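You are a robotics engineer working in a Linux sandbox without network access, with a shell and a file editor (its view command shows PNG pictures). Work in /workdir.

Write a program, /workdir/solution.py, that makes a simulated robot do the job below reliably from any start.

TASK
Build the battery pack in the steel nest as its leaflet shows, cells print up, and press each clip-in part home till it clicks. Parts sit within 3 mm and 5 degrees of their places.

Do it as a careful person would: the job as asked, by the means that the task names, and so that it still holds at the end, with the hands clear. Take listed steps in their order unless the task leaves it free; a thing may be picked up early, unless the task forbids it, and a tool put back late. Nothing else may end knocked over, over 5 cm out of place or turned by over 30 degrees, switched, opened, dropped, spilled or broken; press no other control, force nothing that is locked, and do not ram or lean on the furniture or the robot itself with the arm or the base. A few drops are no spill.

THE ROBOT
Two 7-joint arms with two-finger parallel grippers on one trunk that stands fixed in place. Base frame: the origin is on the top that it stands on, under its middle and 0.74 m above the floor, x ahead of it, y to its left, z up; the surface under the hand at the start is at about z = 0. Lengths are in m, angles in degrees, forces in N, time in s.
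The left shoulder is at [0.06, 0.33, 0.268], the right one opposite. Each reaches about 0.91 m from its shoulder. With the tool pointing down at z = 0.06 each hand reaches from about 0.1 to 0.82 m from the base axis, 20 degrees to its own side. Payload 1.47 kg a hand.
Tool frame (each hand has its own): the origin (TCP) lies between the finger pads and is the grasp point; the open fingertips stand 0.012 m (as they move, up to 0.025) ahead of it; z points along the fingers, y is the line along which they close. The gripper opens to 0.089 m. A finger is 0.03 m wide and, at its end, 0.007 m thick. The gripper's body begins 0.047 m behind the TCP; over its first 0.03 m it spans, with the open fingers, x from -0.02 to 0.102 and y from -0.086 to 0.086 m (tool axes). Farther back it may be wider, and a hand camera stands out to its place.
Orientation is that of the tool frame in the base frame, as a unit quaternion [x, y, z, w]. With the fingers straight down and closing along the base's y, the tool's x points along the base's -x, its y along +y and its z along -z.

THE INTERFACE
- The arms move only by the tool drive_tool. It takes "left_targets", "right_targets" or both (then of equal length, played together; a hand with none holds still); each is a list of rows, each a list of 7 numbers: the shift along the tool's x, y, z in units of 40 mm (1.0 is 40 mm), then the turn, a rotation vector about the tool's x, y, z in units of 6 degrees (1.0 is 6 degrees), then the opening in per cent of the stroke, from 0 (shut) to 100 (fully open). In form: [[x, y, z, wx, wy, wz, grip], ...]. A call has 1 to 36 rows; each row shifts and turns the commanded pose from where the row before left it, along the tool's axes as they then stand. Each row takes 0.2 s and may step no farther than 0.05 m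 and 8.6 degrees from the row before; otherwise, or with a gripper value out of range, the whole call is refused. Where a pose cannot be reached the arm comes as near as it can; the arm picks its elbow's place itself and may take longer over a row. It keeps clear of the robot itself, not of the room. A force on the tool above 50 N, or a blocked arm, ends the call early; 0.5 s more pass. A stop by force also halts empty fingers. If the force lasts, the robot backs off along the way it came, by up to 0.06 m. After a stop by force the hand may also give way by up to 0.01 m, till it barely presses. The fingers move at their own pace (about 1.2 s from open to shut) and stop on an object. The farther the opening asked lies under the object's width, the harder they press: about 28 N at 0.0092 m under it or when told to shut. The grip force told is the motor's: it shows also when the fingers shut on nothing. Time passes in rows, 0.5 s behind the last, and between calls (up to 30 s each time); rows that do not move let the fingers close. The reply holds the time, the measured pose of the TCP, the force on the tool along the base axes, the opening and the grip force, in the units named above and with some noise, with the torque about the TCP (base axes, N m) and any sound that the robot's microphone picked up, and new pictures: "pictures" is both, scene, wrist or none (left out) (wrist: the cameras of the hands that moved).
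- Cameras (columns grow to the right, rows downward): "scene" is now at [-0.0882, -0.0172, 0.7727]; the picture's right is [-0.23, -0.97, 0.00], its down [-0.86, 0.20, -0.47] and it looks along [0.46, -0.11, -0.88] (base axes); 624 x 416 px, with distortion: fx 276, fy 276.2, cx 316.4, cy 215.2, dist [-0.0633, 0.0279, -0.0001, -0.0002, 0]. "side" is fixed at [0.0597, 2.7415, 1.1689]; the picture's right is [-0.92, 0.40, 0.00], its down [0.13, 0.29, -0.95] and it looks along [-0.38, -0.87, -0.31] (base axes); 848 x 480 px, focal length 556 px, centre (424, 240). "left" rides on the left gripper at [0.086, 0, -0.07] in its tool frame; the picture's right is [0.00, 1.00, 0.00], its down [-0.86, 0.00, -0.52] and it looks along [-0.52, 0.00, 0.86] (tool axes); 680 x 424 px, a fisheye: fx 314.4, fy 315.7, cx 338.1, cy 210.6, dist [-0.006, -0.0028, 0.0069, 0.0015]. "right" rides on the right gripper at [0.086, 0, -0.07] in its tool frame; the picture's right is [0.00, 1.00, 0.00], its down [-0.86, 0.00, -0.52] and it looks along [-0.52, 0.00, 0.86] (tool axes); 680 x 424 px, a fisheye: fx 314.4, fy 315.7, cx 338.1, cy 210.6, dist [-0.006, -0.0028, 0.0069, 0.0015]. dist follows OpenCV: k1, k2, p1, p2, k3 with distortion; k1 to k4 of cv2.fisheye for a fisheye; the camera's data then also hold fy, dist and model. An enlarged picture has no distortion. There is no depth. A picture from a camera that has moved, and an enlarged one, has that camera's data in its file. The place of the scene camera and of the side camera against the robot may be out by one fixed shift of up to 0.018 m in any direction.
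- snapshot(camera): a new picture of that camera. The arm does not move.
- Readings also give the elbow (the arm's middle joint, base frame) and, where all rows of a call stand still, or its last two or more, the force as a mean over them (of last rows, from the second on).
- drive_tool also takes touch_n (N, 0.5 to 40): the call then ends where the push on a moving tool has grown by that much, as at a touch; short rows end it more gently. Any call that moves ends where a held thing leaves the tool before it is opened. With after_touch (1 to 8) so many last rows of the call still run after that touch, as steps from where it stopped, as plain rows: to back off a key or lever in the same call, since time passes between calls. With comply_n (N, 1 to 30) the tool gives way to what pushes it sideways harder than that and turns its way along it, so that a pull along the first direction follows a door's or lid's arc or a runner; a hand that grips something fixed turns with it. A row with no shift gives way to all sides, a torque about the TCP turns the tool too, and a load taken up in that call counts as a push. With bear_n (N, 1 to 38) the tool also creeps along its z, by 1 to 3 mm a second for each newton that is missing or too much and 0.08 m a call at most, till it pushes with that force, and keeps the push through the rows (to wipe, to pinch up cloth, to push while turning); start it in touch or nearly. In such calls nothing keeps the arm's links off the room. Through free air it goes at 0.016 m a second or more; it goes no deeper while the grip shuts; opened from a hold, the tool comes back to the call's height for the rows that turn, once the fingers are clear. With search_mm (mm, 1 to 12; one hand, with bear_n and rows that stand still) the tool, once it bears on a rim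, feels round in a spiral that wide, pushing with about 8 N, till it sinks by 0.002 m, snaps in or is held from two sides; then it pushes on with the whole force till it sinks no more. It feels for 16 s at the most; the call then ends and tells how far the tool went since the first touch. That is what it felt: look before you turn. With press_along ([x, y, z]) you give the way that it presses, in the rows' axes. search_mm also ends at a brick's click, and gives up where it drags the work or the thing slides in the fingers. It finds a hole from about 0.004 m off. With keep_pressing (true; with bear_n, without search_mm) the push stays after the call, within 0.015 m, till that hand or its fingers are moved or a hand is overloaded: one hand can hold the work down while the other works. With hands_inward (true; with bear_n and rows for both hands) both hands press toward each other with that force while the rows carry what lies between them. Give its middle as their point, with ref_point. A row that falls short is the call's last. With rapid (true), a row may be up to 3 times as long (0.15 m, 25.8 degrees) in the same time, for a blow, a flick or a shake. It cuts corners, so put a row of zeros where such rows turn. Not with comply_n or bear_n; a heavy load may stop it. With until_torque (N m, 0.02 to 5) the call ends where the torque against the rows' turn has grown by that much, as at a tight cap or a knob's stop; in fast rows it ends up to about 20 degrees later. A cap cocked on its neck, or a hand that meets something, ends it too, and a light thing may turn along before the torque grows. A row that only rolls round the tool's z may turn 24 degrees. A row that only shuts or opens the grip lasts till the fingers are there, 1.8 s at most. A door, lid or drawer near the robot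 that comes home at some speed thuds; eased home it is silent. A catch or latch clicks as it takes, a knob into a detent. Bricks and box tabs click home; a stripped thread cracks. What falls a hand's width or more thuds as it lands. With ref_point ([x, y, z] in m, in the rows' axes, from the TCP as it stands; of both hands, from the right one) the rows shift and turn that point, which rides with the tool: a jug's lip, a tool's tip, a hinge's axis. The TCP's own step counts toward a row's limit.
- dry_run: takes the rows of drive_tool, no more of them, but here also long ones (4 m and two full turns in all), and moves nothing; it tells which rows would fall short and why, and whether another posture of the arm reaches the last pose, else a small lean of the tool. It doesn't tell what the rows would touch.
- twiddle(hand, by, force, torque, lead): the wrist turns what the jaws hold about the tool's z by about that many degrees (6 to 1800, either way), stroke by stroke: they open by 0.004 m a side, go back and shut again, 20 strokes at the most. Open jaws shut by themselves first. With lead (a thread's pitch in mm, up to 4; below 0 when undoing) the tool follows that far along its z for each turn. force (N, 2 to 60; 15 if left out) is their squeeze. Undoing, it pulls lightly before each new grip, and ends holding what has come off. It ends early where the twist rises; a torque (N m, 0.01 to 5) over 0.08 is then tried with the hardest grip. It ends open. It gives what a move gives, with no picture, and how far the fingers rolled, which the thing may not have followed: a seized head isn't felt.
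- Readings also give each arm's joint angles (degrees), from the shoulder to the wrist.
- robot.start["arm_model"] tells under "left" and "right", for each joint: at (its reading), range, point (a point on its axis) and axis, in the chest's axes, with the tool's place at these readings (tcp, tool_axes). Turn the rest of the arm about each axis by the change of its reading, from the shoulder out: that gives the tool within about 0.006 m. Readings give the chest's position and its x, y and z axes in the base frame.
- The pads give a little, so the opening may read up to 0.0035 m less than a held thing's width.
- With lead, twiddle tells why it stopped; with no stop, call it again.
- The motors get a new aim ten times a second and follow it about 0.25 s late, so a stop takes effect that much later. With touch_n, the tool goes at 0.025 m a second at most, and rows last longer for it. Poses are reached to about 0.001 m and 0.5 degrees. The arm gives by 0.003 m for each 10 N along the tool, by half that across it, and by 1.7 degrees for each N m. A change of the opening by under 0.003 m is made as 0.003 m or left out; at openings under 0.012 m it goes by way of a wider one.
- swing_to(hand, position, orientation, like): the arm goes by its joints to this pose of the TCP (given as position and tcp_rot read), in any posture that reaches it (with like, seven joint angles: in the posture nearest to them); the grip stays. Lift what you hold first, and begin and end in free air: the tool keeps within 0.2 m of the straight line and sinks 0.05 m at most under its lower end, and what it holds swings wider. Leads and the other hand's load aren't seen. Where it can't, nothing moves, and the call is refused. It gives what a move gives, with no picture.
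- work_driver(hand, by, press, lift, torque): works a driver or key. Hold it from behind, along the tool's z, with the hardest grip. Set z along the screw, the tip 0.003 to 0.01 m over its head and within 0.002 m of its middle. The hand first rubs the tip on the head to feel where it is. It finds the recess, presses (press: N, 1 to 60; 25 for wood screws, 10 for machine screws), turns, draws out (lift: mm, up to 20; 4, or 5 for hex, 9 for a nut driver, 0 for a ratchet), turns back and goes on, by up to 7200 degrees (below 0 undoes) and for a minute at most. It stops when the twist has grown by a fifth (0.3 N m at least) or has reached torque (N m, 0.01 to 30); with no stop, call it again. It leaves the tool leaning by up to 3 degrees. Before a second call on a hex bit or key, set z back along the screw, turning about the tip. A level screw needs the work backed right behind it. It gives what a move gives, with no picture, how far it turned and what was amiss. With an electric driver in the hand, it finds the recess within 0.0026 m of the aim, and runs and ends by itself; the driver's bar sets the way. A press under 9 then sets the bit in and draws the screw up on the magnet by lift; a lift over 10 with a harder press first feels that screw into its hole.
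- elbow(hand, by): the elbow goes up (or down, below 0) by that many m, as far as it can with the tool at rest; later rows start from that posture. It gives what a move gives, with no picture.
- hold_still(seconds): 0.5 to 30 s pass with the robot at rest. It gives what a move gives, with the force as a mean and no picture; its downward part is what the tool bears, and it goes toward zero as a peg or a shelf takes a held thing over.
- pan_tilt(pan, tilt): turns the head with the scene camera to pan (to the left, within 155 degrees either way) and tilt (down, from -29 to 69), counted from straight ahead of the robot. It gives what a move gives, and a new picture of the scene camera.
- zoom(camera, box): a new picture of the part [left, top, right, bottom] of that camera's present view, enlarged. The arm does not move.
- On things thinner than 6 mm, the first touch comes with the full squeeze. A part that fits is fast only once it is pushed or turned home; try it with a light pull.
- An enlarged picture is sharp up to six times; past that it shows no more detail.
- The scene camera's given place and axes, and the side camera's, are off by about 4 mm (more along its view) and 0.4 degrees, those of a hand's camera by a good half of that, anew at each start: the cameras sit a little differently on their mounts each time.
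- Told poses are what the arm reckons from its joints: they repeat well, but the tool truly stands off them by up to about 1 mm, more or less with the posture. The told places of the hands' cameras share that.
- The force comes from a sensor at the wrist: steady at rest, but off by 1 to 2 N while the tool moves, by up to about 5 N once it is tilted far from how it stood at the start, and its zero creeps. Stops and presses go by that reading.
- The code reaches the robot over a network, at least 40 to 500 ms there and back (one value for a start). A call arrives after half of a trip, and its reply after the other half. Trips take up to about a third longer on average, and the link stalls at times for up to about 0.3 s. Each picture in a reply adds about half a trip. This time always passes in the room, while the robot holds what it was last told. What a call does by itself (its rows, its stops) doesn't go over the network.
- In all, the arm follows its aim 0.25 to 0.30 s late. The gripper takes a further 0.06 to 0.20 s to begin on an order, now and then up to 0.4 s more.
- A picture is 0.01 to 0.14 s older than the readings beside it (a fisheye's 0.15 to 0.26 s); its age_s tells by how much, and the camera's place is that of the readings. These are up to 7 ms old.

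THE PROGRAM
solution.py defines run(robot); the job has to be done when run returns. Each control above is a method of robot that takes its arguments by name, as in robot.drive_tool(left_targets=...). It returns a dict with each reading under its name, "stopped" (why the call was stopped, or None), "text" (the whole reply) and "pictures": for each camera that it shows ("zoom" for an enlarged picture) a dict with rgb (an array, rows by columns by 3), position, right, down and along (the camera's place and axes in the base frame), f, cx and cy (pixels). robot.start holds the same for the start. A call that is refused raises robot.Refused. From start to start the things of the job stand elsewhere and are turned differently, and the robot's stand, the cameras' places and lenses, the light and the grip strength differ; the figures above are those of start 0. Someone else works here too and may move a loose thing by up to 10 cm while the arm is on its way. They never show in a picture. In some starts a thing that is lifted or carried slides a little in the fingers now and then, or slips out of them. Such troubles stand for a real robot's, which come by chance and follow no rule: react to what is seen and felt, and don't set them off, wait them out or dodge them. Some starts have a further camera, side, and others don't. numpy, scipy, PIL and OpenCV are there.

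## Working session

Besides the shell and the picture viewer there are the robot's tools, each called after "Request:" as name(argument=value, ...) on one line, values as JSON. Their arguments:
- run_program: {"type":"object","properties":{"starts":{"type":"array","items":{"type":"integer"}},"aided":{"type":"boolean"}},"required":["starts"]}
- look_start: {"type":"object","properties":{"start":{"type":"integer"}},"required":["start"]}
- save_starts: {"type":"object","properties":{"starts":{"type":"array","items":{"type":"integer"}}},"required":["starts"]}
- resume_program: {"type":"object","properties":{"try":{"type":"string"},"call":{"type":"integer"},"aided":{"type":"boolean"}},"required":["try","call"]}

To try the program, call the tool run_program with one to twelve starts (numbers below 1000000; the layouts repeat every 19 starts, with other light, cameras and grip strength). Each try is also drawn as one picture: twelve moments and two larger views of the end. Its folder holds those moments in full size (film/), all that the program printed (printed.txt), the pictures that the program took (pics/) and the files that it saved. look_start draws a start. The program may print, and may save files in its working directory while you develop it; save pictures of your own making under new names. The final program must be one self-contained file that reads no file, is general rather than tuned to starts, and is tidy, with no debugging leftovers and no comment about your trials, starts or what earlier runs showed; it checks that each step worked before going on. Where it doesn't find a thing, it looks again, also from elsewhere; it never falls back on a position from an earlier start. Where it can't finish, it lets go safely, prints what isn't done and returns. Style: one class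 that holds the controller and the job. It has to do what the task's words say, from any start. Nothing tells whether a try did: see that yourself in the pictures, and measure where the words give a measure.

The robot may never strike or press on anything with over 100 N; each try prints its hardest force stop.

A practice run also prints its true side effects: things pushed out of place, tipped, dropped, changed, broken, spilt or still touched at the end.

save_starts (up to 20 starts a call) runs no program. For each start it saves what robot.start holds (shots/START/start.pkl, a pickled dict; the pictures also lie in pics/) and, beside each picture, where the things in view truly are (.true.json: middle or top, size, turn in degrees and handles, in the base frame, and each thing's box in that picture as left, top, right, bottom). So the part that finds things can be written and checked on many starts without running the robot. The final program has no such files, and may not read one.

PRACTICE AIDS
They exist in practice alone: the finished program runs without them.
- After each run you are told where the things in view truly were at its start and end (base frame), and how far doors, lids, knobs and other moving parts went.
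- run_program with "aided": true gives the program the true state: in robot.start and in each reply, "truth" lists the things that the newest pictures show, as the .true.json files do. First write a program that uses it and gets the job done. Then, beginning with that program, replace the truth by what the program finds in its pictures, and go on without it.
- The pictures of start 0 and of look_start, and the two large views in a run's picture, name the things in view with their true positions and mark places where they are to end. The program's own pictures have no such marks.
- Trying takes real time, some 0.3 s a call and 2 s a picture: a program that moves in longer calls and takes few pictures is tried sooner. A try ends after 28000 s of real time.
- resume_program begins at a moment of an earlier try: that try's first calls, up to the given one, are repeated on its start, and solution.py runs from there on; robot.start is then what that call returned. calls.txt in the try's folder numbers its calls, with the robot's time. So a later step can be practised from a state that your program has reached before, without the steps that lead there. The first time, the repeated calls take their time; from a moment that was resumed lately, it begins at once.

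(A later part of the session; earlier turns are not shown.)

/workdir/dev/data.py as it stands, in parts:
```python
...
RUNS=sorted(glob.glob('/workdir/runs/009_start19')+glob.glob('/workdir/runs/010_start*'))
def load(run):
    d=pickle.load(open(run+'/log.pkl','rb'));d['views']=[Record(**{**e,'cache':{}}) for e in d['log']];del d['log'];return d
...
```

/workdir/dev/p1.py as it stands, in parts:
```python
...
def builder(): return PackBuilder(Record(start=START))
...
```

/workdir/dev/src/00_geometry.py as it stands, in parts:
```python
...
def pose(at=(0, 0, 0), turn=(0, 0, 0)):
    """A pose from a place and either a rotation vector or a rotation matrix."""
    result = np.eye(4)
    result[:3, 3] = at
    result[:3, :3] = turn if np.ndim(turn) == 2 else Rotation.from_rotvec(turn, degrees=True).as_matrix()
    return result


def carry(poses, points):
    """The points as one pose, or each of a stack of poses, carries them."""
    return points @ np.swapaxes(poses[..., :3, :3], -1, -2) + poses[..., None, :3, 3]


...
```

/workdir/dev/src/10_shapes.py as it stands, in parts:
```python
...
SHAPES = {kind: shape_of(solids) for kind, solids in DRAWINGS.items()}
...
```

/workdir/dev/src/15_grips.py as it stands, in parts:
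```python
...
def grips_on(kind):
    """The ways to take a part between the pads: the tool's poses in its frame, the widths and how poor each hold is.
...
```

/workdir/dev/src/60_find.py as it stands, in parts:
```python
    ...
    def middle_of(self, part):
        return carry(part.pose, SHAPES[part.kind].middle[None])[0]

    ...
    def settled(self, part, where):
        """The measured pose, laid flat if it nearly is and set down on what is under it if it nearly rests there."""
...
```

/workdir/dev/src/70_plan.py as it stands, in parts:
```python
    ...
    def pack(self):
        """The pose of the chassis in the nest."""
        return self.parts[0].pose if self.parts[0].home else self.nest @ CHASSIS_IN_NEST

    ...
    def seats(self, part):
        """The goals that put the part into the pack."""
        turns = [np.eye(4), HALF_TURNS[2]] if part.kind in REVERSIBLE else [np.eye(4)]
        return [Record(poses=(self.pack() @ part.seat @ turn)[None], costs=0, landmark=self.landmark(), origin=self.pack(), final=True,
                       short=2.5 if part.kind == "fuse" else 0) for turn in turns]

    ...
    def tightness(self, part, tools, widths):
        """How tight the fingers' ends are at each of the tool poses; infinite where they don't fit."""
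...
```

```bash
cd /workdir/dev/src; cat 50_camera.py 55_match.py
```

```text
    # ------------------------------------------------------------------------ taking pictures

    def photo(self, hand, target, radius):
        """An enlarged picture of what lies within the radius of the target, from where the hand is."""
        self.reading = self.robot.hold_still(seconds=0.5)
        lens = self.robot.start["pictures"][hand]
        seen = carry(inv(self.tool(hand) @ self.mount[hand]), target[None])[0]
        height, width = lens["rgb"].shape[:2]
        half = lens["f"] * max(np.arctan(radius / norm(seen)), np.radians(9))
        middle = [lens["cx"], lens["cy"]] + lens["f"] * np.radians(angle_between(seen, Z)) * unit(seen[:2])
        middle = np.clip(middle, 20, [width - 20, height - 20])
        box = np.clip([middle - half, middle + half], 0, [width, height])
        picture = self.robot.zoom(camera=hand, box=box.ravel().tolist())["pictures"]["zoom"]
        tool = self.tool(hand)
        return Record(hand=hand, rgb=picture["rgb"], f=picture["f"], centre=np.array([picture["cx"], picture["cy"]]) - 0.5,
                      camera=tool @ self.correction.get(hand, np.eye(4)) @ inv(tool) @ camera_pose(picture), tool=tool,
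                      screens=finger_solids(self.gap(hand)) + HAND_BODY[:1], cache={})

    def calibrate(self, hand):
        """Works out from a picture of the open fingers how the camera really sits on the hand."""
        view = self.photo(hand, self.tool(hand)[:3, 3], 70)
        view.screens = view.screens[len(OPEN_FINGERS.solids):]
        match = self.fit(OPEN_FINGERS, view.tool, [view], [], 5, FIXED, MOUNT_PLAY)
        if match.edges > 0.68:
            self.correction[hand] = inv(view.tool) @ match.views[0].camera @ inv(view.camera) @ view.tool

    def balance(self, view):
        """Takes the kit board's colour in the picture as this camera's white."""
        board = SHAPES["kit board"]
        points = board.faces.points[board.faces.normals[:, 2] > 0]
        points = points[self.in_sight(board, self.nest, view, self.screens(view, DRAWINGS["nest"]), points)]
        if len(points) > 25:
            self.whites[view.hand].append(np.median(read_off(softened(view, 1.5), pixels(view, carry(inv(view.camera) @ self.nest, points))[None])[0], axis=0))

    def white(self, hand):
        return np.median(self.whites[hand] or [USUAL_WHITE], axis=0)

    def vantages(self, hand, target, radius, distance, slant, unlike, facing):
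        """The tool poses and postures from which the hand can look at the target, the most suitable first."""
        raised = np.clip(np.degrees(np.arctan(radius / distance)) - 7, 0, 17)
        sights = [(0, 0)] + list(itertools.product(range(0, 360, 30), (18, 34, 50)))
        cameras = np.array([pose(target, bearing * Z) @ pose(turn=off * Y) @ pose(distance * Z, roll * Z) @ POINTING_DOWN @ pose(turn=-raised * X)
                            for bearing, off in sights for roll in range(0, 360, 45)])
        tools, sights = cameras @ inv(self.mount[hand]), cameras[:, :3, 3] - target
        points = carry(tools, np.concatenate([HAND_BODY_POINTS, wire_points(finger_solids(FULL_OPENING), 15)]))
        room = (points[..., 2] - self.relief(15, columns=True)(points)).min(1)
        outside = (points[..., 2] - self.relief(10, outskirts=True)(points)).min(1) < 0
        sight_lines = target + np.linspace(0.2, 0.9, 20)[:, None] * sights[:, None]
        blind = (sight_lines[..., 2] < self.relief(5, columns=True)(sight_lines)).any(1)
        lean = angle_between(tools[:, :3, 2], -Z)
        dislike = ((angle_between(sights, Z) - slant) / 16) ** 2 + 6 * blind + 6 * outside + (lean / 70) ** 2
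        dislike += sum(6 * np.maximum(0, 1 - angle_between(sights, view.camera[:3, 3] - target) / 60) for view in unlike)
        if facing is not None:
            dislike += 12 * np.maximum(0, 0.6 - unit(sights) @ facing)
        usable = np.flatnonzero((room > 30) & (lean < 70))
        joints, cost = self.postures(hand, tools[usable])
        cost += dislike[usable] + np.abs(joints - self.joints(hand)).max(1) / 120
        return [(tools[usable[k]], joints[k]) for k in np.argsort(cost)[:12] if np.isfinite(cost[k])]

    def look_at(self, target, radius, distance, slant=0, unlike=(), facing=None):
        """Takes a picture of the target from the place that suits best. None if neither arm finds such a place.

        It is best seen at this slant, from other sides than in the unlike pictures and, with
        facing, from that side.
        """
        for hand in self.hands():
            for tool, joints in self.vantages(hand, target, radius, distance, slant, unlike, facing):
                self.take_over(hand)
                self.set_opening(hand, FULL_OPENING)
                if self.travel(hand, tool, joints):
                    if hand not in self.correction:
                        self.calibrate(hand)
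                    view = self.photo(hand, target, radius)
                    if self.nest is not None and distance > 250:
                        self.balance(view)
                    return view
        return None

    # --------------------------------------------------------- matching drawings to pictures

    def screens(self, view, others):
        """The planes of all that can hide something in this picture: the hand and the other solids."""
        return planes_of(placed(view.screens, view.tool) + others)

    def in_sight(self, shape, where, view, screens, points):
        """Which of these points of a shape at this pose the picture shows."""
        eye, world = view.camera[:3, 3], carry(where, points)
        shown = in_picture(view, pixels(view, carry(inv(view.camera), world)))
        shown[shown] = ~hidden(shape.planes, points[shown], carry(inv(where), eye[None])[0])
        shown[shown] = ~hidden(screens, world[shown] + 1.5 * unit(eye - world[shown]), eye)
        return shown

    def trace(self, shape, where, view, shown, step):
        """Compares the shape's edges with a picture, in steps of about the given length.

        Gives the steps in colour that lie across each edge point, how the point moves with the
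        shape's and with the camera's pose, and what weight it deserves.
        """
        into_camera = inv(view.camera) @ where
        points, facing, silhouette = outline_seen(shape.edges, inv(into_camera)[:3, 3])
        use = np.flatnonzero(facing & shown)
        if len(use) < 8:
            return None
        seen = carry(into_camera, points[use])
        at = pixels(view, seen)
        along = pixels(view, seen + 0.1 * shape.edges.along[use] @ into_camera[:3, :3].T) - at
        normals = unit(along[:, ::-1] * [1, -1])
        pixel_step = max(0.7, step * view.f / np.median(seen[:, 2]))
        offsets, strengths = edges_across(view, at, normals, pixel_step)
        slope = np.c_[normals, -np.sum(normals * seen[:, :2], axis=1) / seen[:, 2]] * view.f / seen[:, 2:] / pixel_step
        own = slope @ into_camera[:3, :3]
        return Record(offsets=offsets, strengths=strengths, at=at,
                      by_pose=np.c_[own, np.radians(np.cross(points[use] - shape.middle, own))],
                      by_camera=-np.c_[slope, np.radians(np.cross(seen, slope))],
                      weight=np.where(silhouette[use], 1, 0.6) * np.clip(norm(along, axis=1) * seen[:, 2] / view.f / 0.1, 0, 1))

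    def fit(self, shape, start, views, others, reach, slack=FREE, play=CAMERA_PLAY):
        """Finds the pose near the start at which the shape's edges lie on those in the pictures, and judges it.

        reach is how far the edges may be off; slack is how far the pose may be, and play how far
        each camera's (three shifts, three turns).
        """
        where, centre, views = start, pose(shape.middle), [Record(**vars(view)) for view in views]
        screens = [self.screens(view, others) for view in views]
        firmness = np.r_[slack, np.tile(play, len(views))] ** -2.0
        moved = np.zeros(len(firmness))
        finest = max(0.1, shape.size / 900)
        steps = np.geomspace(max(reach / 3, finest), finest, int(np.log2(max(reach / 3 / finest, 1))) + 2)
        for step in np.r_[steps[0], steps]:
            traces = [(self.trace(shape, where, view, self.in_sight(shape, where, view, planes, shape.edges.points), step), own)
                      for view, planes, own in zip(views, screens, np.eye(len(views)))]
            traces = [(t, own) for t, own in traces if t]
            if not traces:
                break
            slopes = np.vstack([np.c_[t.by_pose, np.kron(own, t.by_camera)] for t, own in traces])
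            offsets, strengths, weight = (np.concatenate([getattr(t, key) for t, _ in traces]) for key in ("offsets", "strengths", "weight"))
            change = np.zeros(len(firmness))
            for width in np.geomspace(3, 1, 7):
                share = strengths * np.exp(-0.5 * ((offsets - (slopes @ change)[:, None]) / width) ** 2)
                total = share.sum(1)
                trust = 0.15 * weight * total / (total + 0.2) / width ** 2
                aimed = np.sum(share * offsets, axis=1) / (total + 1e-9)
                change = np.linalg.solve(slopes.T @ (trust[:, None] * slopes) + np.diag(firmness),
                                         slopes.T @ (trust * aimed) - firmness * moved)
            moved += change
            where = where @ centre @ pose(change[:3], change[3:6]) @ inv(centre)
            for view, nudge in zip(views, change[6:].reshape(-1, 6)):
                view.camera = view.camera @ pose(nudge[:3], nudge[3:])
        match = self.judge(shape, where, views, screens)
        match.strain = firmness @ moved ** 2
        return match

    def judge(self, shape, where, views, screens):
        """How well the pictures bear out the shape at this pose."""
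        support, weight = [np.zeros(0)], [np.zeros(0)]
        agreement, area, colours = [np.zeros(0)], [np.zeros(0)], [np.zeros(0, str)]
        faces = shape.faces
        for view, planes in zip(views, screens):
            trace = self.trace(shape, where, view, self.in_sight(shape, where, view, planes, shape.edges.points), shape.size / 300)
            if trace:
                support.append(np.max(trace.strengths * np.exp(-0.5 * (trace.offsets / 1.3) ** 2), axis=1))
                weight.append(trace.weight)
            into_camera = inv(view.camera) @ where
            facing = np.sum(unit(inv(into_camera)[:3, 3] - faces.points) * faces.normals, axis=1)
            use = np.flatnonzero((facing > 0.2) & self.in_sight(shape, where, view, planes, faces.points))
            if len(use):
                tones = read_off(softened(view, 1.5), pixels(view, carry(into_camera, faces.points[use]))[None])[0]
                tones /= self.white(view.hand)
                agreement.append(sum(likeness(tones, c) * (faces.colours[use] == c) for c in set(faces.colours[use])))
                area.append(faces.areas[use] * facing[use])
                colours.append(faces.colours[use])
        support, weight, agreement, area, colours = map(np.concatenate, (support, weight, agreement, area, colours))
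        by_colour = {c: (area[colours == c].sum(), np.average(agreement[colours == c], weights=area[colours == c])) for c in set(colours)}
        return Record(pose=where, views=views, edges=support @ weight / (weight.sum() + 1), colour=agreement @ area / (area.sum() + 1),
                      evidence=(support - 0.3) @ weight / (120 * len(views)), by_colour=by_colour)

    def flattened(self, view, centre, half, cell):
        """The picture as it falls on the level plane through the centre, and which cells of that it covers."""
        steps = cell * np.arange(-half, half + 1)
        seen = carry(inv(view.camera), centre + np.dstack([*np.meshgrid(steps, steps), np.zeros((len(steps),) * 2)]))
        at = pixels(view, seen)
        return read_off(softened(view, 0.45 * cell * view.f / seen[half, half, 2]), at), in_picture(view, at) & (seen[..., 2] > 1)

    def search(self, shape, views, centre, span, turns, ground, cell):
        """Tries the shape in all the turns, resting on the ground, within the span of the centre.

        Gives the best score and pose for each turn and level of the ground, the best first.
        """
        reach, rim = int(np.ceil(span / cell)), int((0.75 * shape.size + 15) / cell)
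        around = ground(centre + (span + shape.size / 3) * lattice(*[np.linspace(-1, 1, 21)] * 2, [0]))
        levels, counts = np.unique(4 * np.round(around / 4), return_counts=True)
        floors = [levels[k] for k in np.argsort(-counts)[:3] if counts[k] > 4]
        rests = np.array([-carry(turns, shape.corners)[..., 2].min(1) + floor for floor in floors]).ravel()
        tries = shifted(np.tile(turns, (len(floors), 1, 1)), centre * [1, 1, 0] + rests[:, None] * Z)
        middle = np.array([*centre[:2], np.median(rests)])
        edges, faces = (np.linspace(0, len(s.points) - 1, n).astype(int) for s, n in ((shape.edges, 150), (shape.faces, 70)))
        points = np.vstack([shape.edges.points[edges], shape.faces.points[faces]])
        first, second = (np.vstack([n[edges], shape.faces.normals[faces]]) for n in (shape.edges.first, shape.edges.second))
        sights = unit(lattice(*[(-1, -0.35, 0.35, 1)] * 3))
        shown = np.array([~hidden(shape.planes, points, shape.middle + 400 * sight) for sight in sights])
        colours, colour_index = np.unique(shape.faces.colours[faces], return_inverse=True)
        taken = ground(middle[:2] + np.dstack(np.meshgrid(*[cell * np.arange(-reach, reach + 1)] * 2)))
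        scores = np.repeat([np.float32(-0.15) * (taken > floor + 3) for floor in floors], len(turns), axis=0)
        for view in views:
            image, covered = self.flattened(view, middle, reach + rim, cell)
            maps = edge_maps(image) + [likeness(image / self.white(view.hand), c) for c in colours]
            windows = np.lib.stride_tricks.sliding_window_view(np.where(covered, maps, 0.15).astype(np.float32), scores.shape[1:], (1, 2))
            eye, world = view.camera[:3, 3], carry(tries, points)
            cast, ahead = (eye[:2] + (p - eye)[..., :2] * (middle[2] - eye[2]) / (p - eye)[..., 2:]
                           for p in (world, carry(tries, shape.edges.points[edges] + shape.edges.along[edges])))
            along = ahead - cast[:, :len(edges)]
            layer = np.c_[np.round(np.arctan2(along[..., 0], -along[..., 1]) * 8 / np.pi).astype(int) % 8,
                          np.tile(8 + colour_index, (len(tries), 1))]
            at = np.clip(np.round((cast - middle[:2]) / cell).astype(int) + rim, 0, 2 * rim)
            sight = unit(carry(inv(tries), eye[None])[:, 0] - shape.middle)
            facing = sight @ first.T, sight @ second.T
            weight = shown[np.argmax(sight @ sights.T, axis=1)] * (np.maximum(*facing) > 0.1) * np.where(facing[0] * facing[1] < 0, 1, 0.4)
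            weight[:, :len(edges)] *= np.minimum(norm(along, axis=2), 1)
            weight[:, len(edges):] *= np.maximum(facing[0][:, len(edges):], 0) * shape.faces.areas[faces]
            for group, share in ((slice(len(edges)), 0.7), (slice(len(edges), None), 0.3)):
                weight[:, group] *= share / len(views) / (weight[:, group].sum(1, keepdims=True) + 1e-6)
            for k, w in enumerate(weight.astype(np.float32)):
                use = np.flatnonzero(w)
                scores[k] += np.tensordot(w[use], windows[layer[k, use], at[k, use, 1], at[k, use, 0]], 1)
        row, column = np.unravel_index(scores.reshape(len(tries), -1).argmax(1), scores.shape[1:])
        best = scores.max((1, 2))
        return np.sort(best)[::-1], shifted(tries, cell * np.c_[column - reach, row - reach, 0 * row])[np.argsort(-best)]
```

```bash
cd /workdir/dev/src; cat 60_find.py 70_plan.py; cat ../p13.py ../p1.py ../edit.py ../data.py
```

```text
    # ------------------------------------------------------------------------- finding things

    def identify(self, part, views, centre, span, tries):
        """The pose within the span of the centre that explains the pictures best, as a judged match."""
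        shape, others = SHAPES[part.kind], self.scenery(without=part)
        ground, under = self.relief(0, without=part), planes_of(others)
        starts = []
        for start in self.search(shape, views, centre, span, RESTING[part.kind], ground, shape.size / 22)[1]:
            if all(apart(shape, start, other) > 0.2 * shape.size for other in starts):
                starts.append(start)
            if len(starts) == tries:
                break

        def tried(start):
            match = self.fit(shape, start, views, others, max(3, shape.size / 12), (4, 4, 4, 15, 15, 15))
            body = carry(match.pose, np.vstack([shape.corners, shape.edges.points]))
            sunk = np.mean(inside(under, body + 2 * Z) | (body[:, 2] < -2.5))
            afloat = np.min(body[:, 2] - ground(body)) - 3
            area, agreement = match.by_colour.get(MARKS.get(part.kind), (0, 0))
            match.marked = min(area / 20, 1) * (2 * agreement - 1)
            match.merit = match.evidence + 0.5 * match.colour + 0.15 * match.marked - 2 * sunk - 0.03 * max(0, afloat)
            return match
        best = max(map(tried, starts), key=lambda match: match.merit)
        twins = [best.pose @ pose(shape.middle) @ turn @ pose(-shape.middle) for turn in HALF_TURNS]
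        return max([best, *map(tried, twins)], key=lambda match: match.merit)

    def leads(self, part, views, places):
        """The best rough pose of the part round each place that shows its colour, with the picture; the best first."""
        shape, found = SHAPES[part.kind], []
        ground, turns = self.relief(0, without=part, columns=True), RESTING[part.kind]
        turns = turns[np.abs(turns[:, 2, :3]).max(1) > 0.99]
        off_centre = []
        for view in views:
            at = pixels(view, carry(inv(view.camera), places))
            clear = in_picture(view, at) & ~hidden(self.screens(view, []), places, view.camera[:3, 3])
            off_centre.append(np.where(clear, np.abs(at / view.rgb.shape[1::-1] - 0.5).max(1), np.inf))
        for place, offs in zip(places, np.transpose(off_centre)):
            for k in np.argsort(offs)[:1 if offs.min() < 0.3 else 2]:
                if np.isfinite(offs[k]):
                    image, covered = self.flattened(views[k], place, 20, 2.0)
                    if np.sum(likeness(image / self.white(views[k].hand), shape.solids[0].colour) * covered) > shape.size / 2:
                        scores, poses = self.search(shape, [views[k]], place, 38, turns, ground, max(1.5, shape.size / 30))
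                        found.append((scores[0], carry(poses[0], shape.middle[None])[0], views[k]))
        return [lead[1:] for lead in sorted(found, key=lambda lead: -lead[0])]

    def spot(self, part, views, places):
        """Looks for the part round the places, in pictures from above, and notes its rough pose or none."""
        shape, matches, tried = SHAPES[part.kind], [], []
        for place, view in self.leads(part, views, places):
            repeats = sum(norm(place - other) < 0.4 * shape.size for other in tried)
            if len(tried) < 6 and repeats < 2 and all(norm((place - other)[:2]) > 0.4 * shape.size for other in part.mistaken):
                tried.append(place)
                matches.append(self.identify(part, [view], place, 4 + shape.size / 6, 4))
        matches = sorted((match for match in matches if match.merit > 0.3), key=lambda match: -match.merit)
        part.pose = matches[0].pose if matches else None
        rivals = [match.merit for match in matches if apart(shape, match.pose, part.pose) > 1.5 * shape.size]
        return bool(matches) and matches[0].merit > max([0.6, *rivals]) + 0.25

    def middle_of(self, part):
        return carry(part.pose, SHAPES[part.kind].middle[None])[0]

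    def find_kit(self):
        """Finds the kit board from high up, and then measures the nest on it from close by."""
        for place in np.array([[300.0, y, 0] for y in (-200, -480, 100, -340, -50, 400)]):
            self.nest, views = None, []
            view = self.look_at(place, 330, 560)
            if view is None:
                continue
            start = self.search(SHAPES["kit"], [view], place, 240, RESTING["kit"], self.relief(0), 6)[1][0]
            match = self.fit(SHAPES["kit"], start, [view], [], 12, LEVEL)
            if match.evidence > 0.6:
                self.nest = match.pose
                for _ in range(3):
                    views += filter(None, [self.look_at(self.nest[:3, 3] + 15 * Z, 105, 260, 25, views)])
                match = self.fit(SHAPES["nest"], self.nest, views, [], 6, LEVEL)
                if match.edges > 0.6:
                    self.nest = pose((*match.pose[:2, 3], 8), turn_between(np.eye(4), match.pose)[2] * Z)
                    return True
        return False

    def survey(self, parts, slant=0):
        """Looks for the parts all over the kit board and round it. Gives those whose place is still in doubt."""
        tiles = carry(self.nest, np.array([[x, y, 0.0] for x, y in ((-240, -120), (-240, 140), (0, 140), (240, 140), (240, -120), (0, -120))]))
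        views = list(filter(None, (self.look_at(tile, 175 + 2 * slant, 420, slant) for tile in tiles)))
        wider = 74 if slant else 0
        places = carry(self.nest, lattice(spaced(-330 - wider, 330 + wider, 74), spaced(-270 - wider, 215, 74), [5]))
        plainest_first = sorted(parts, key=lambda part: ("black", "white").index(colour) + 1 if (colour := DRAWINGS[part.kind][0].colour) in ("black", "white") else 0)
        return [part for part in plainest_first if not self.spot(part, views, places)]

    def examine(self, part):
        """Measures the part from close by, from several sides. False if it isn't where it was thought to be."""
        shape, views, facing = SHAPES[part.kind], [], None
        centre = self.middle_of(part)
        for attempt in range(5):
            views += filter(None, [self.look_at(centre, shape.size / 2 + 20, max(185, 1.45 * shape.size), 32, views, facing)])
            if attempt == 0 or not views:
                continue
            match = self.identify(part, views[-3:], centre, 10 + shape.size / 8, 8)
            if match.edges < 0.66 or match.colour < 0.45:
                if attempt > 1 and (match.edges < 0.5 or match.colour < 0.3):
                    return False
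                continue
            part.pose = self.settled(part, match.pose)
            centre, facing = self.middle_of(part), part.pose[:3, 2]
            if part.kind not in MARKS or match.marked > 0.4 or facing[2] < -0.5 or attempt == 4:
                return True
        return False

    def settled(self, part, where):
        """The measured pose, laid flat if it nearly is and set down on what is under it if it nearly rests there."""
        shape = SHAPES[part.kind]
        up = np.argmax(np.abs(where[2, :3]))
        lean = np.degrees(np.cross(where[:3, up] * np.sign(where[2, up]), Z))
        if norm(lean) * shape.size < 45:
            middle = pose(carry(where, shape.middle[None])[0])
            where = middle @ pose(turn=lean) @ inv(middle) @ where
        body = carry(where, np.vstack([shape.corners, shape.edges.points]))
        gap = np.min(body[:, 2] - self.relief(0, without=part)(body))
        return shifted(where, -gap * Z) if abs(gap) < 2.5 else where

    def locate(self, part):
        """Finds and measures the part: where it was, else round there, else anywhere."""
        for effort in range(6):
            if part.pose is not None:
                if self.examine(part):
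                    return True
                part.last_seen, part.pose = self.middle_of(part), None
                part.mistaken = part.mistaken + [part.last_seen] if effort in (1, 2) else []
            if effort == 0 and part.last_seen is not None:
                view = self.look_at(part.last_seen, 175, 420)
                self.spot(part, [view] if view else [], part.last_seen * [1, 1, 0] + lattice(*[spaced(-148, 148, 74)] * 2, [13]))
            if part.pose is None and effort < 5:
                self.survey([part], (0, 0, 25, 0, 35)[effort])
        return False

    # ------------------------------------------------------------------------------- planning

    def pack(self):
        """The pose of the chassis in the nest."""
        return self.parts[0].pose if self.parts[0].home else self.nest @ CHASSIS_IN_NEST

    def landmark(self):
        """The shape by which the next part's seat is found: the pack so far, in its own frame."""
        built = [solid for part in self.parts if part.home for solid in placed(DRAWINGS[part.kind], part.seat)]
        return shape_of(built or placed(DRAWINGS["nest"], inv(CHASSIS_IN_NEST)))

    def seats(self, part):
        """The goals that put the part into the pack."""
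        turns = [np.eye(4), HALF_TURNS[2]] if part.kind in REVERSIBLE else [np.eye(4)]
        return [Record(poses=(self.pack() @ part.seat @ turn)[None], costs=0, landmark=self.landmark(), origin=self.pack(), final=True,
                       short=2.5 if part.kind == "fuse" else 0) for turn in turns]

    def stands(self, part, turns_left, hand):
        """The goals that set the part down on the kit board, so many quarter turns from upright."""
        if part.kind == "fuse" and turns_left == 0:
            origin = self.nest @ FUSE_IN_HOLDER
            return [Record(poses=(origin @ turn)[None], costs=1.5, landmark=FUSE_HOLDER, origin=origin, final=False, short=2.5)
                    for turn in (np.eye(4), HALF_TURNS[2])]
        shape, column = SHAPES[part.kind], self.column(hand)
        spots = carry(self.nest, lattice(spaced(-250, 250, 12), spaced(-60, 190, 12), [0]))
        room = sum(self.relief(margin + shape.size / 2, without=part)(spots) < 9 for margin in (5, 15, 25, 40))
        on_board = self.relief(0, without=part)(spots[:, None] + shape.size / 2 * lattice([-1, 1], [-1, 1], [0])).min(1) > 7
        dislike = 0.6 * (4 - room) + ((norm(spots - column, axis=1) - 380) / 170) ** 2 + 9 * ((room == 0) | ~on_board)
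        chosen = []
        for k in np.argsort(dislike):
            if len(chosen) < 3 and dislike[k] < 9 and all(norm(spots[k] - spots[other]) > 60 for other in chosen):
                chosen.append(k)
        goals = []
        for turns in RESTING[part.kind].reshape(-1, 40, 4, 4)[:, ::4]:
            if chosen and np.abs(turns[0, 2, :3]).max() > 0.99 and turns_to_go(turns[0]) == turns_left:
                poses = np.concatenate([shifted(turns, spots[k] - carry(turns[0], shape.corners)[:, 2].min() * Z) for k in chosen])
                inward = -np.sum(unit(poses[:, :3, 3] - column) * poses[:, :3, 2], axis=1)
                costs = 1.5 + np.repeat(dislike[chosen], len(turns)) + 2 * np.maximum(0, inward + 0.3) * (turns_left == 1)
                costs += shape.size / np.ptp(carry(turns[0], shape.corners)[:, :2], axis=0).min() / 3
                goals.append(Record(poses=poses, costs=costs, landmark=None, final=False, short=0))
        return goals

    def tightness(self, part, tools, widths):
        """How tight the fingers' ends are at each of the tool poses; infinite where they don't fit."""
        near, far = self.relief(1, without=part), self.relief(3.5, without=part)
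        lean = angle_between(tools[:, :3, 2], -Z)
        cost = np.full(len(tools), np.inf)
        for width in set(widths):
            use = np.flatnonzero((widths == width) & (lean < 72))
            points = carry(tools[use], sweep_points(width, width + 2 * SIDE_ROOM))
            room, wide = ((points[..., 2] - under(points)).min(1) for under in (near, far))
            cost[use] = np.where(room < LEAST_ROOM, np.inf, 0.5 * (wide < 0) + 0.4 * np.exp(-room / 1.5) + (lean[use] / 62) ** 2)
        return cost

    def awkwardness(self, part, hand, tools, widths):
        """The arm's posture at each of the tool poses, and how awkward it is for the arm and the hand's body."""
        cost, joints = np.full(len(tools), np.inf), np.zeros((len(tools), 7))
        grounds = (self.relief(4, without=part, columns=True), self.relief(14, without=part, columns=True),
                   self.relief(5, without=part, outskirts=True))
        for width in set(widths):
            use = np.flatnonzero(widths == width)
            points = carry(tools[use], np.vstack([HAND_BODY_POINTS, wire_points(finger_solids(width + 2 * SIDE_ROOM)[6:], 8)]))
            near, far, outside = ((points[..., 2] - under(points)).min(1) for under in grounds)
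            cost[use] = np.where(near < 3, np.inf, np.exp(-near / 8) + 0.7 * (far < 0) + 3 * (outside < 0))
        use = np.flatnonzero(np.isfinite(cost))
        if len(use):
            joints[use], strain = self.postures(hand, tools[use])
            cost[use] += 0.6 * strain
        return joints, cost

    def plans(self, part, hand, goals):
        """The grips with which the hand can take the part where it lies and bring it to one of the goals, the best first."""
        grips, found = grips_on(part.kind), []
        taking = grips.costs + self.tightness(part, part.pose @ grips.tools, grips.widths)
        taking += (angle_between(part.pose[2, :3], grips.tools[:, :3, 1]) / 30 - 3) ** 2
        usable = np.flatnonzero(np.isfinite(taking))
        for goal in goals:
            cost = taking[usable] + self.tightness(part, shifted(goal.poses[0], goal.short * Z) @ grips.tools[usable], grips.widths[usable])
            order = np.argsort(cost)[:np.isfinite(cost).sum()]
            order = order[np.sort(np.unique(grips.families[usable[order]], return_index=True)[1])][:24 if goal.landmark else 10]
            if len(order) == 0:
                continue
            tools = np.concatenate([grips.tools[usable[order]] @ roll for roll in (np.eye(4), HALF_TURNS[2])])
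            widths, cost = np.tile(grips.widths[usable[order]], 2), np.tile(cost[order], 2)
            joints, awkward = self.awkwardness(part, hand, part.pose @ tools, widths)
            for k in np.flatnonzero(np.isfinite(awkward)):
                ends, strain = self.awkwardness(part, hand, goal.poses @ tools[k], np.full(len(goal.poses), widths[k]))
                total = cost[k] + awkward[k] + strain + goal.costs + np.abs(ends - joints[k]).max(1) / 250
                found += [Record(hand=hand, grip=tools[k], width=widths[k], joints=joints[k], goal=goal, pose=goal.poses[n], cost=total[n])
                          for n in np.argsort(total)[:2] if np.isfinite(total[n])]
        return sorted(found, key=lambda plan: plan.cost)

from p1 import *
res={**pickle.load(open('fits0.pkl','rb')),**pickle.load(open('fits1.pkl','rb'))}
def desc(b,p,pl):
    T=p.pose@pl.grip;U=pl.pose@pl.grip;tip=carry(pl.grip,np.array([[0,0,finger_reach(pl.width)]]))[0]
    return f"{pl.hand[0]}{'F' if pl.goal.final else 's'}{pl.cost:.1f}(w{pl.width:.0f} {angle_between(T[:3,2],-Z):.0f}/{angle_between(U[:3,2],-Z):.0f})"
for run in RUNS[int(sys.argv[1])::2]:
    d=load(run);V=d['views'];b=builder();b.nest=d['nest'];left=list(range(13,33,2));t=time.time()
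    for p in b.parts:
        i=[i for i in left if V[i].tag==p.kind][0];left.remove(i);p.pose=res[run,i][0][0]
    for p in b.parts: p.pose=b.settled(p,p.pose)
    print(run[-2:],end=' ')
    for p in b.parts:
        print(p.kind[-4:],end=':')
        for k in range(4):
            n=int(turns_to_go(p.pose))
            for h in HANDS:
                P=b.plans(p,h,b.seats(p)+(b.stands(p,n-1,h) if n else []))
                if P: break
            else:
                P=b.plans(p,'right',b.stands(p,n,'right'));print('R',end='')
            if not P: print('NONE!!',end='');break
            print(desc(b,p,P[0]),end='');p.pose=P[0].pose
            if P[0].goal.final: break
        p.pose=b.pack()@p.seat;p.home=True;print(end=' ')
    print(round(time.time()-t),flush=True)
from data import *
import time
exec(source())
np.set_printoptions(suppress=True,linewidth=200,precision=2)
START=pickle.load(open('/workdir/shots/0/start.pkl','rb'))
def builder(): return PackBuilder(Record(start=START))
CAL=pickle.load(open('/workdir/dev/cal2.pkl','rb'))
def setup(run):
    d=load(run);b=builder();V=d['views']
    for v in V: v.camera=v.told@CAL[run]['cal'];v.screens=finger_solids(v.opening)+HAND_BODY[:1];v.distance=norm(v.camera[:3,3]-v.target)
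    b.nest=b.fit(SHAPES['nest'],d['nest'],V[9:13],[],5,LEVEL).pose
    b.whites['right']=[pickle.load(open('/workdir/dev/white.pkl','rb'))[run[-2:]]]
    return b,V,d
def overlay(b,shape,T,v,others=[],size=300,gam=0.8):
    tr=b.trace(shape,T,v,b.in_sight(shape,T,v,b.screens(v,others),shape.edges.points),shape.size/300)
    im=(255*(v.rgb/255.)**gam).astype(np.uint8)
    if tr is None: return cv2.resize(im,(size,size))
    c=(tr.at.min(0)+tr.at.max(0))/2;h=(tr.at.max(0)-tr.at.min(0)).max()/2*1.15;sc=size/2/h
    im=cv2.warpAffine(im,np.array([[sc,0,size/2-sc*c[0]],[0,sc,size/2-sc*c[1]]]),(size,size),flags=cv2.INTER_AREA)
    sup=np.max(tr.strengths*np.exp(-0.5*(tr.offsets/1.3)**2),1)
    for q,s in zip((tr.at-c)*sc+size/2,sup): cv2.circle(im,(int(q[0]*16),int(q[1]*16)),12,(0,255,255) if s>0.25 else (255,0,255),-1,cv2.LINE_AA,4)
    return im
def edit(p,*pairs):
    p='/workdir/dev/src/'+p+'.py' if '/' not in p else p
    s=open(p).read()
    for a,b in pairs:
        assert s.count(a)>=1,(p,a)
        s=s.replace(a,b)
    open(p,'w').write(s)
def between(p,a,b,new):
    p='/workdir/dev/src/'+p+'.py' if '/' not in p else p
    s=open(p).read();i=s.index(a);j=s.index(b,i+1) if b else len(s)
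    open(p,'w').write(s[:i]+new+s[j:])
import sys,pickle,glob,numpy as np,cv2
sys.path.insert(0,'/workdir/dev')
from ml import tile,label
from types import SimpleNamespace as Record
RUNS=sorted(glob.glob('/workdir/runs/009_start19')+glob.glob('/workdir/runs/010_start*'))
def load(run):
    d=pickle.load(open(run+'/log.pkl','rb'));d['views']=[Record(**{**e,'cache':{}}) for e in d['log']];del d['log'];return d
def source(*nums):
    return ''.join(open(f).read() for f in sorted(glob.glob('/workdir/dev/src/*.py')) if not nums or f.split('/')[-1][:2] in nums)
```

View /workdir/start0/pics/000_scene.png

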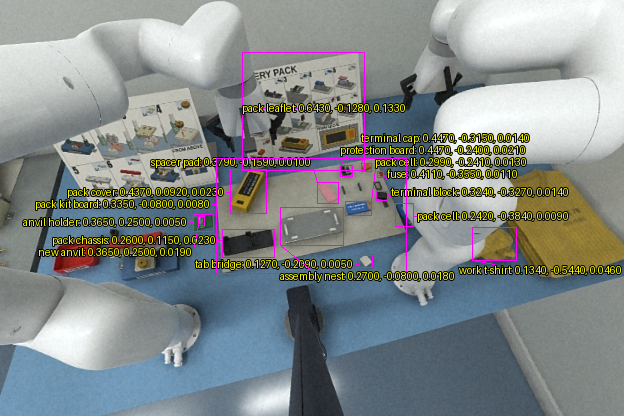

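```bash
cd /workdir; ls; ls dev; ls runs; ls shots | head -30; ls start0/pics; cat shots/0/pics/000_scene.true.json | head -c 3500
```

```text
dev
pics
runs
shots
solution.py
start0
a.png
b.png
base0.py
bund.py
bundle.py
cal.pkl
cal2.pkl
core0.py
data.py
edit.py
fit1.pkl
fit1.py
fit2.py
fits0.pkl
fits1.pkl
items.pkl
lst.py
m0.png
m1.png
ml.py
mlog.py
models0.py
mont.py
o0.txt
o1.txt
old55.py
p1.py
p10.py
p11.py
p12.py
p13.py
p2.py
p3.py
p4.py
p5.py
p6.py
p7.py
p8.py
p9.py
r3.py
rect.py
rect2.py
src
t_collect.py
t_fing.py
t_reach.py
white.pkl
002_start0
003_start0
004_start0
005_start1
006_start0
007_start0
008_start0
009_start19
009_start28
010_start20
010_start21
010_start23
010_start24
010_start25
010_start27
010_start28
010_start30
010_start31
010_start33
010_start36
010_start37
011_start19
011_start20
011_start21
011_start23
011_start24
011_start25
011_start27
011_start28
011_start30
011_start31
011_start33
011_start36
0
1
10
11
12
13
14
15
16
17
18
2
3
4
5
6
7
8
9
000_left.json
000_left.png
000_right.json
000_right.png
000_scene.json
000_scene.png
000_side.json
000_side.png
{"time_s": 0.0, "things": [{"name": "pack chassis", "centre": [0.26, 0.115, 0.023], "size": [0.146, 0.054, 0.03], "yaw": -90.0, "tilt": 0, "foot_top_z": [0.008, 0.038], "box": [222, 229, 274, 257]}, {"name": "pack cell", "centre": [0.242, -0.384, 0.009], "size": [0.082, 0.036, 0.01], "yaw": -169.0, "tilt": 14, "foot_top_z": [0.0, 0.019], "box": [395, 203, 413, 226]}, {"name": "spacer pad", "centre": [0.379, -0.159, 0.01], "size": [0.076, 0.036, 0.004], "yaw": -165.0, "tilt": 0, "foot_top_z": [0.008, 0.012], "box": [317, 182, 338, 203]}, {"name": "pack cell", "centre": [0.299, -0.241, 0.013], "size": [0.082, 0.036, 0.01], "yaw": -90.0, "tilt": 0, "foot_top_z": [0.008, 0.019], "box": [345, 201, 371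, 215]}, {"name": "protection board", "centre": [0.447, -0.24, 0.021], "size": [0.034, 0.041, 0.01], "yaw": -90.0, "tilt": 0, "foot_top_z": [0.016, 0.026], "box": [340, 165, 352, 176]}, {"name": "tab bridge", "centre": [0.127, -0.209, 0.005], "size": [0.01, 0.028, 0.023], "yaw": 111.0, "tilt": 90, "foot_top_z": [0.0, 0.01], "box": [359, 255, 372, 267]}, {"name": "terminal block", "centre": [0.324, -0.327, 0.014], "size": [0.012, 0.022, 0.033], "yaw": 154.0, "tilt": 90, "foot_top_z": [0.008, 0.02], "box": [376, 191, 387, 200]}, {"name": "fuse", "centre": [0.411, -0.355, 0.011], "size": [0.005, 0.019, 0.018], "yaw": -96.0, "tilt": 90, "foot_top_z": [0.008, 0.013], "box": [377, 171, 383, 177]}, {"name": "pack cover", "centre": [0.437, 0.092, 0.023], "size": [0.146, 0.054, 0.03], "yaw": 149.0, "tilt": 0, "foot_top_z": [0.008, 0.038], "box": [230, 169, 266, 213]}, {"name": "terminal cap", "centre": [0.447, -0.315, 0.014], "size": [0.018, 0.028, 0.011], "yaw": 17.0, "tilt": 0, "foot_top_z": [0.008, 0.019], "box": [361, 163, 371, 171]}, {"name": "pack kit board", "centre": [0.335, -0.08, 0.008], "size": [0.56, 0.3, 0.016], "yaw": -90.0, "tilt": 0, "foot_top_z": [0.0, 0.016], "box": [216, 158, 406, 273]}, {"name": "assembly nest", "centre": [0.27, -0.08, 0.018], "size": [0.176, 0.084, 0.02], "yaw": -90.0, "tilt": 0, "foot_top_z": [0.008, 0.028], "box": [280, 207, 343, 245]}, {"name": "new anvil", "centre": [0.365, 0.25, 0.019], "size": [0.014, 0.02, 0.028], "yaw": -90.0, "tilt": 0, "foot_top_z": [0.005, 0.033], "box": [198, 216, 204, 225]}, {"name": "anvil holder", "centre": [0.365, 0.25, 0.005], "size": [0.06, 0.044, 0.01], "yaw": -90.0, "tilt": 0, "foot_top_z": [0.0, 0.01], "box": [193, 214, 213, 231]}, {"name": "pack leaflet", "centre": [0.643, -0.128, 0.133], "size": [0.42,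 0.193, 0.265], "yaw": -86.0, "tilt": 0, "foot_top_z": [0.0, 0.265], "box": [242, 52, 364, 170]}, {"name": "work t-shirt", "centre": [0.134, -0.544, 0.046], "corners": [[0.033, -0.638, 0.014], [0.229, -0.624, 0.005], [0.251, -0.498, 0.009], [0.049, -0.457, 0.07]], "top_z": 0.141, "own_corners": [[0.092, -0.641, 0.002], [0.11, -0.61, 0.002], [0.174, -0.641, 0.031], [0.16, -0.639, 0.004]], "lies_open": 0.12, "neck": [0.156, -0.485, 0.079], "box": [472, 227, 516, 260]}]}
```

```bash
cd /workdir/dev; cat > p14.py <<'EOF'
from p1 import *
res={**pickle.load(open('fits0.pkl','rb')),**pickle.load(open('fits1.pkl','rb'))}
S={}
for run in RUNS:
    d=load(run);V=d['views'];left=list(range(13,33,2));b=builder()
    P=[]
    for p in b.parts:
        i=[i for i in left if V[i].tag==p.kind][0];left.remove(i);P.append(res[run,i][0][0])
    S[run[-2:]]=(d['nest'],P)
pickle.dump(S,open('scenes.pkl','wb'))
for r,(nest,P) in S.items():
    b=builder();b.nest=nest
    for p,T in zip(b.parts,P): p.pose=T
    out=[]
    for p in b.parts:
        if p.kind in('spacer pad','fuse','tab bridge','terminal block'):
            sh=SHAPES[p.kind];m=carry(inv(nest),b.middle_of(p)[None])[0];up=np.argmax(np.abs(p.pose[2,:3]))
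            lean=np.degrees(np.arccos(abs(p.pose[2,up])))
            out.append(f"{p.kind[-4:]} {m.round(1)} {'xyz'[up]}{lean:.1f}")
    print(r,*out,sep=' | ')
EOF
python p14.py
```

```text
19 |  pad [ 76.6 109.6   2.6] z0.3 | idge [ 127.3 -142.3   -2.1] x0.9 | lock [245.3  55.3   7. ] x0.1 | fuse [272.3 142.1   3.4] x0.5
20 |  pad [134.9 113.8   9.5] z0.4 | idge [196.9 -24.8   4.2] x0.6 | lock [287.2 117.6   3.9] x17.8 | fuse [224.1  75.4   2.7] x0.7
21 |  pad [  0.  182.8   2.2] z0.3 | idge [267.7 -22.8   4.6] x0.3 | lock [249.2 211.8   6. ] x0.1 | fuse [ 29.9 -66.5   2. ] x0.3
23 |  pad [ -8.  179.6   1.7] z3.8 | idge [163.5 -46.1   4.1] x0.8 | lock [248.9  98.   16.1] z0.1 | fuse [240.  227.2  -5.8] x1.0
24 |  pad [-63.8 134.1   1.4] z0.2 | idge [ 208.8 -195.5   -2.6] x0.8 | lock [284.6 102.    4.7] x20.8 | fuse [266.2  35.8   1.9] x0.8
25 |  pad [ 90.1 159.5   1.6] z0.2 | idge [261.  -78.8   5.2] x0.6 | lock [289.9 160.2   3.1] x16.3 | fuse [239.8  58.6   2.9] x1.1
27 |  pad [ 38.4 133.7   1.9] z0.1 | idge [  41.2 -175.5   -2.2] x0.7 | lock [267.6  62.7   6.1] x0.1 | fuse [278.8 115.9   1.6] x0.4
28 |  pad [197.7  93.5   6.6] z18.2 | idge [  64.6 -237.9   -2.8] x0.7 | lock [293.5 125.3  -2.1] x0.1 | fuse [270.   69.6   1.6] x0.5
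30 |  pad [-44. 147.   3.] z0.7 | idge [  94.4 -142.5   -2. ] x1.4 | lock [249.7  96.8  15.1] z0.6 | fuse [261.  224.2  -1.3] x26.2
31 |  pad [-27.  188.1   1.9] z0.5 | idge [286.8 -96.7   0.5] x22.7 | lock [287.3  35.2   3.3] x21.9 | fuse [271.4 114.9   2.2] x0.5
33 |  pad [ 64.  124.4   1. ] z0.1 | idge [321.7 -70.5  -3.9] x0.1 | lock [252.8  56.8   5.7] x0.2 | fuse [285.   79.9  -0.8] x35.0
36 |  pad [ 85.5 161.9   1.4] z0.2 | idge [  41.3 -209.1   -3. ] x0.7 | lock [225.9  42.2   5.7] x0.3 | fuse [282.4 127.5   0.1] y44.2
37 |  pad [-130.9  162.3    2.6] z0.2 | idge [ 200.6 -207.6   -2.8] x0.2 | lock [ 24.  -90.1   3.9] x33.0 | fuse [280.2  56.8   2.6] x0.2
```

```bash
cd /workdir/dev; cat > p15.py <<'EOF'
from p1 import *
S=pickle.load(open('scenes.pkl','rb'))
def scene(r,upto):
    nest,P=S[r];b=builder();b.nest=nest
    for p,T in zip(b.parts,P): p.pose=T.copy()
    for p in b.parts: p.pose=b.settled(p,p.pose)
    for p in b.parts[:upto]: p.pose=b.pack()@p.seat;p.home=True
    return b,b.parts[upto]
if __name__=='__main__':
  for r,k in (('21',3),('27',3),('37',3),('25',3),('28',3),('20',7),('23',7),('30',7),('33',7),('36',7),('37',6)):
    b,p=scene(r,k);g=grips_on(p.kind)
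    t=b.tightness(p,p.pose@g.tools,g.widths);s=b.tightness(p,b.seats(p)[0].poses[0]@g.tools,g.widths)
    body=carry(p.pose,SHAPES[p.kind].corners)
    print(r,p.kind,len(t),np.isfinite(t).sum(),np.isfinite(s).sum(),np.isfinite(t+s).sum(),body[:,2].min().round(2),body[:,2].max().round(2),p.pose[2,:3])
EOF
python p15.py
```

```text
21 spacer pad 41080 428 125 0 8.0 12.0 [-0. -0. -1.]
27 spacer pad 41080 409 125 0 8.0 12.0 [-0. -0. -1.]
37 spacer pad 41080 409 125 0 8.0 12.0 [-0.  0. -1.]
25 spacer pad 41080 409 125 0 8.0 12.0 [-0. -0. -1.]
28 spacer pad 41080 0 125 0 8.0 23.42 [0.   0.31 0.95]
20 fuse 46526 0 78 0 8.0 12.9 [-1.  0.  0.]
23 fuse 46526 0 78 0 0.0 4.9 [ 1.  0. -0.]
30 fuse 46526 0 78 0 0.0 13.21 [ 0.9  -0.44 -0.04]
33 fuse 46526 0 78 0 0.21 17.05 [ 0.82 -0.48  0.31]
36 fuse 46526 0 78 0 0.6 17.98 [-0.7   0.72  0.03]
37 terminal block 77548 5115 15515 139 0.86 23.04 [ 0.84  0.55 -0.  ]
```

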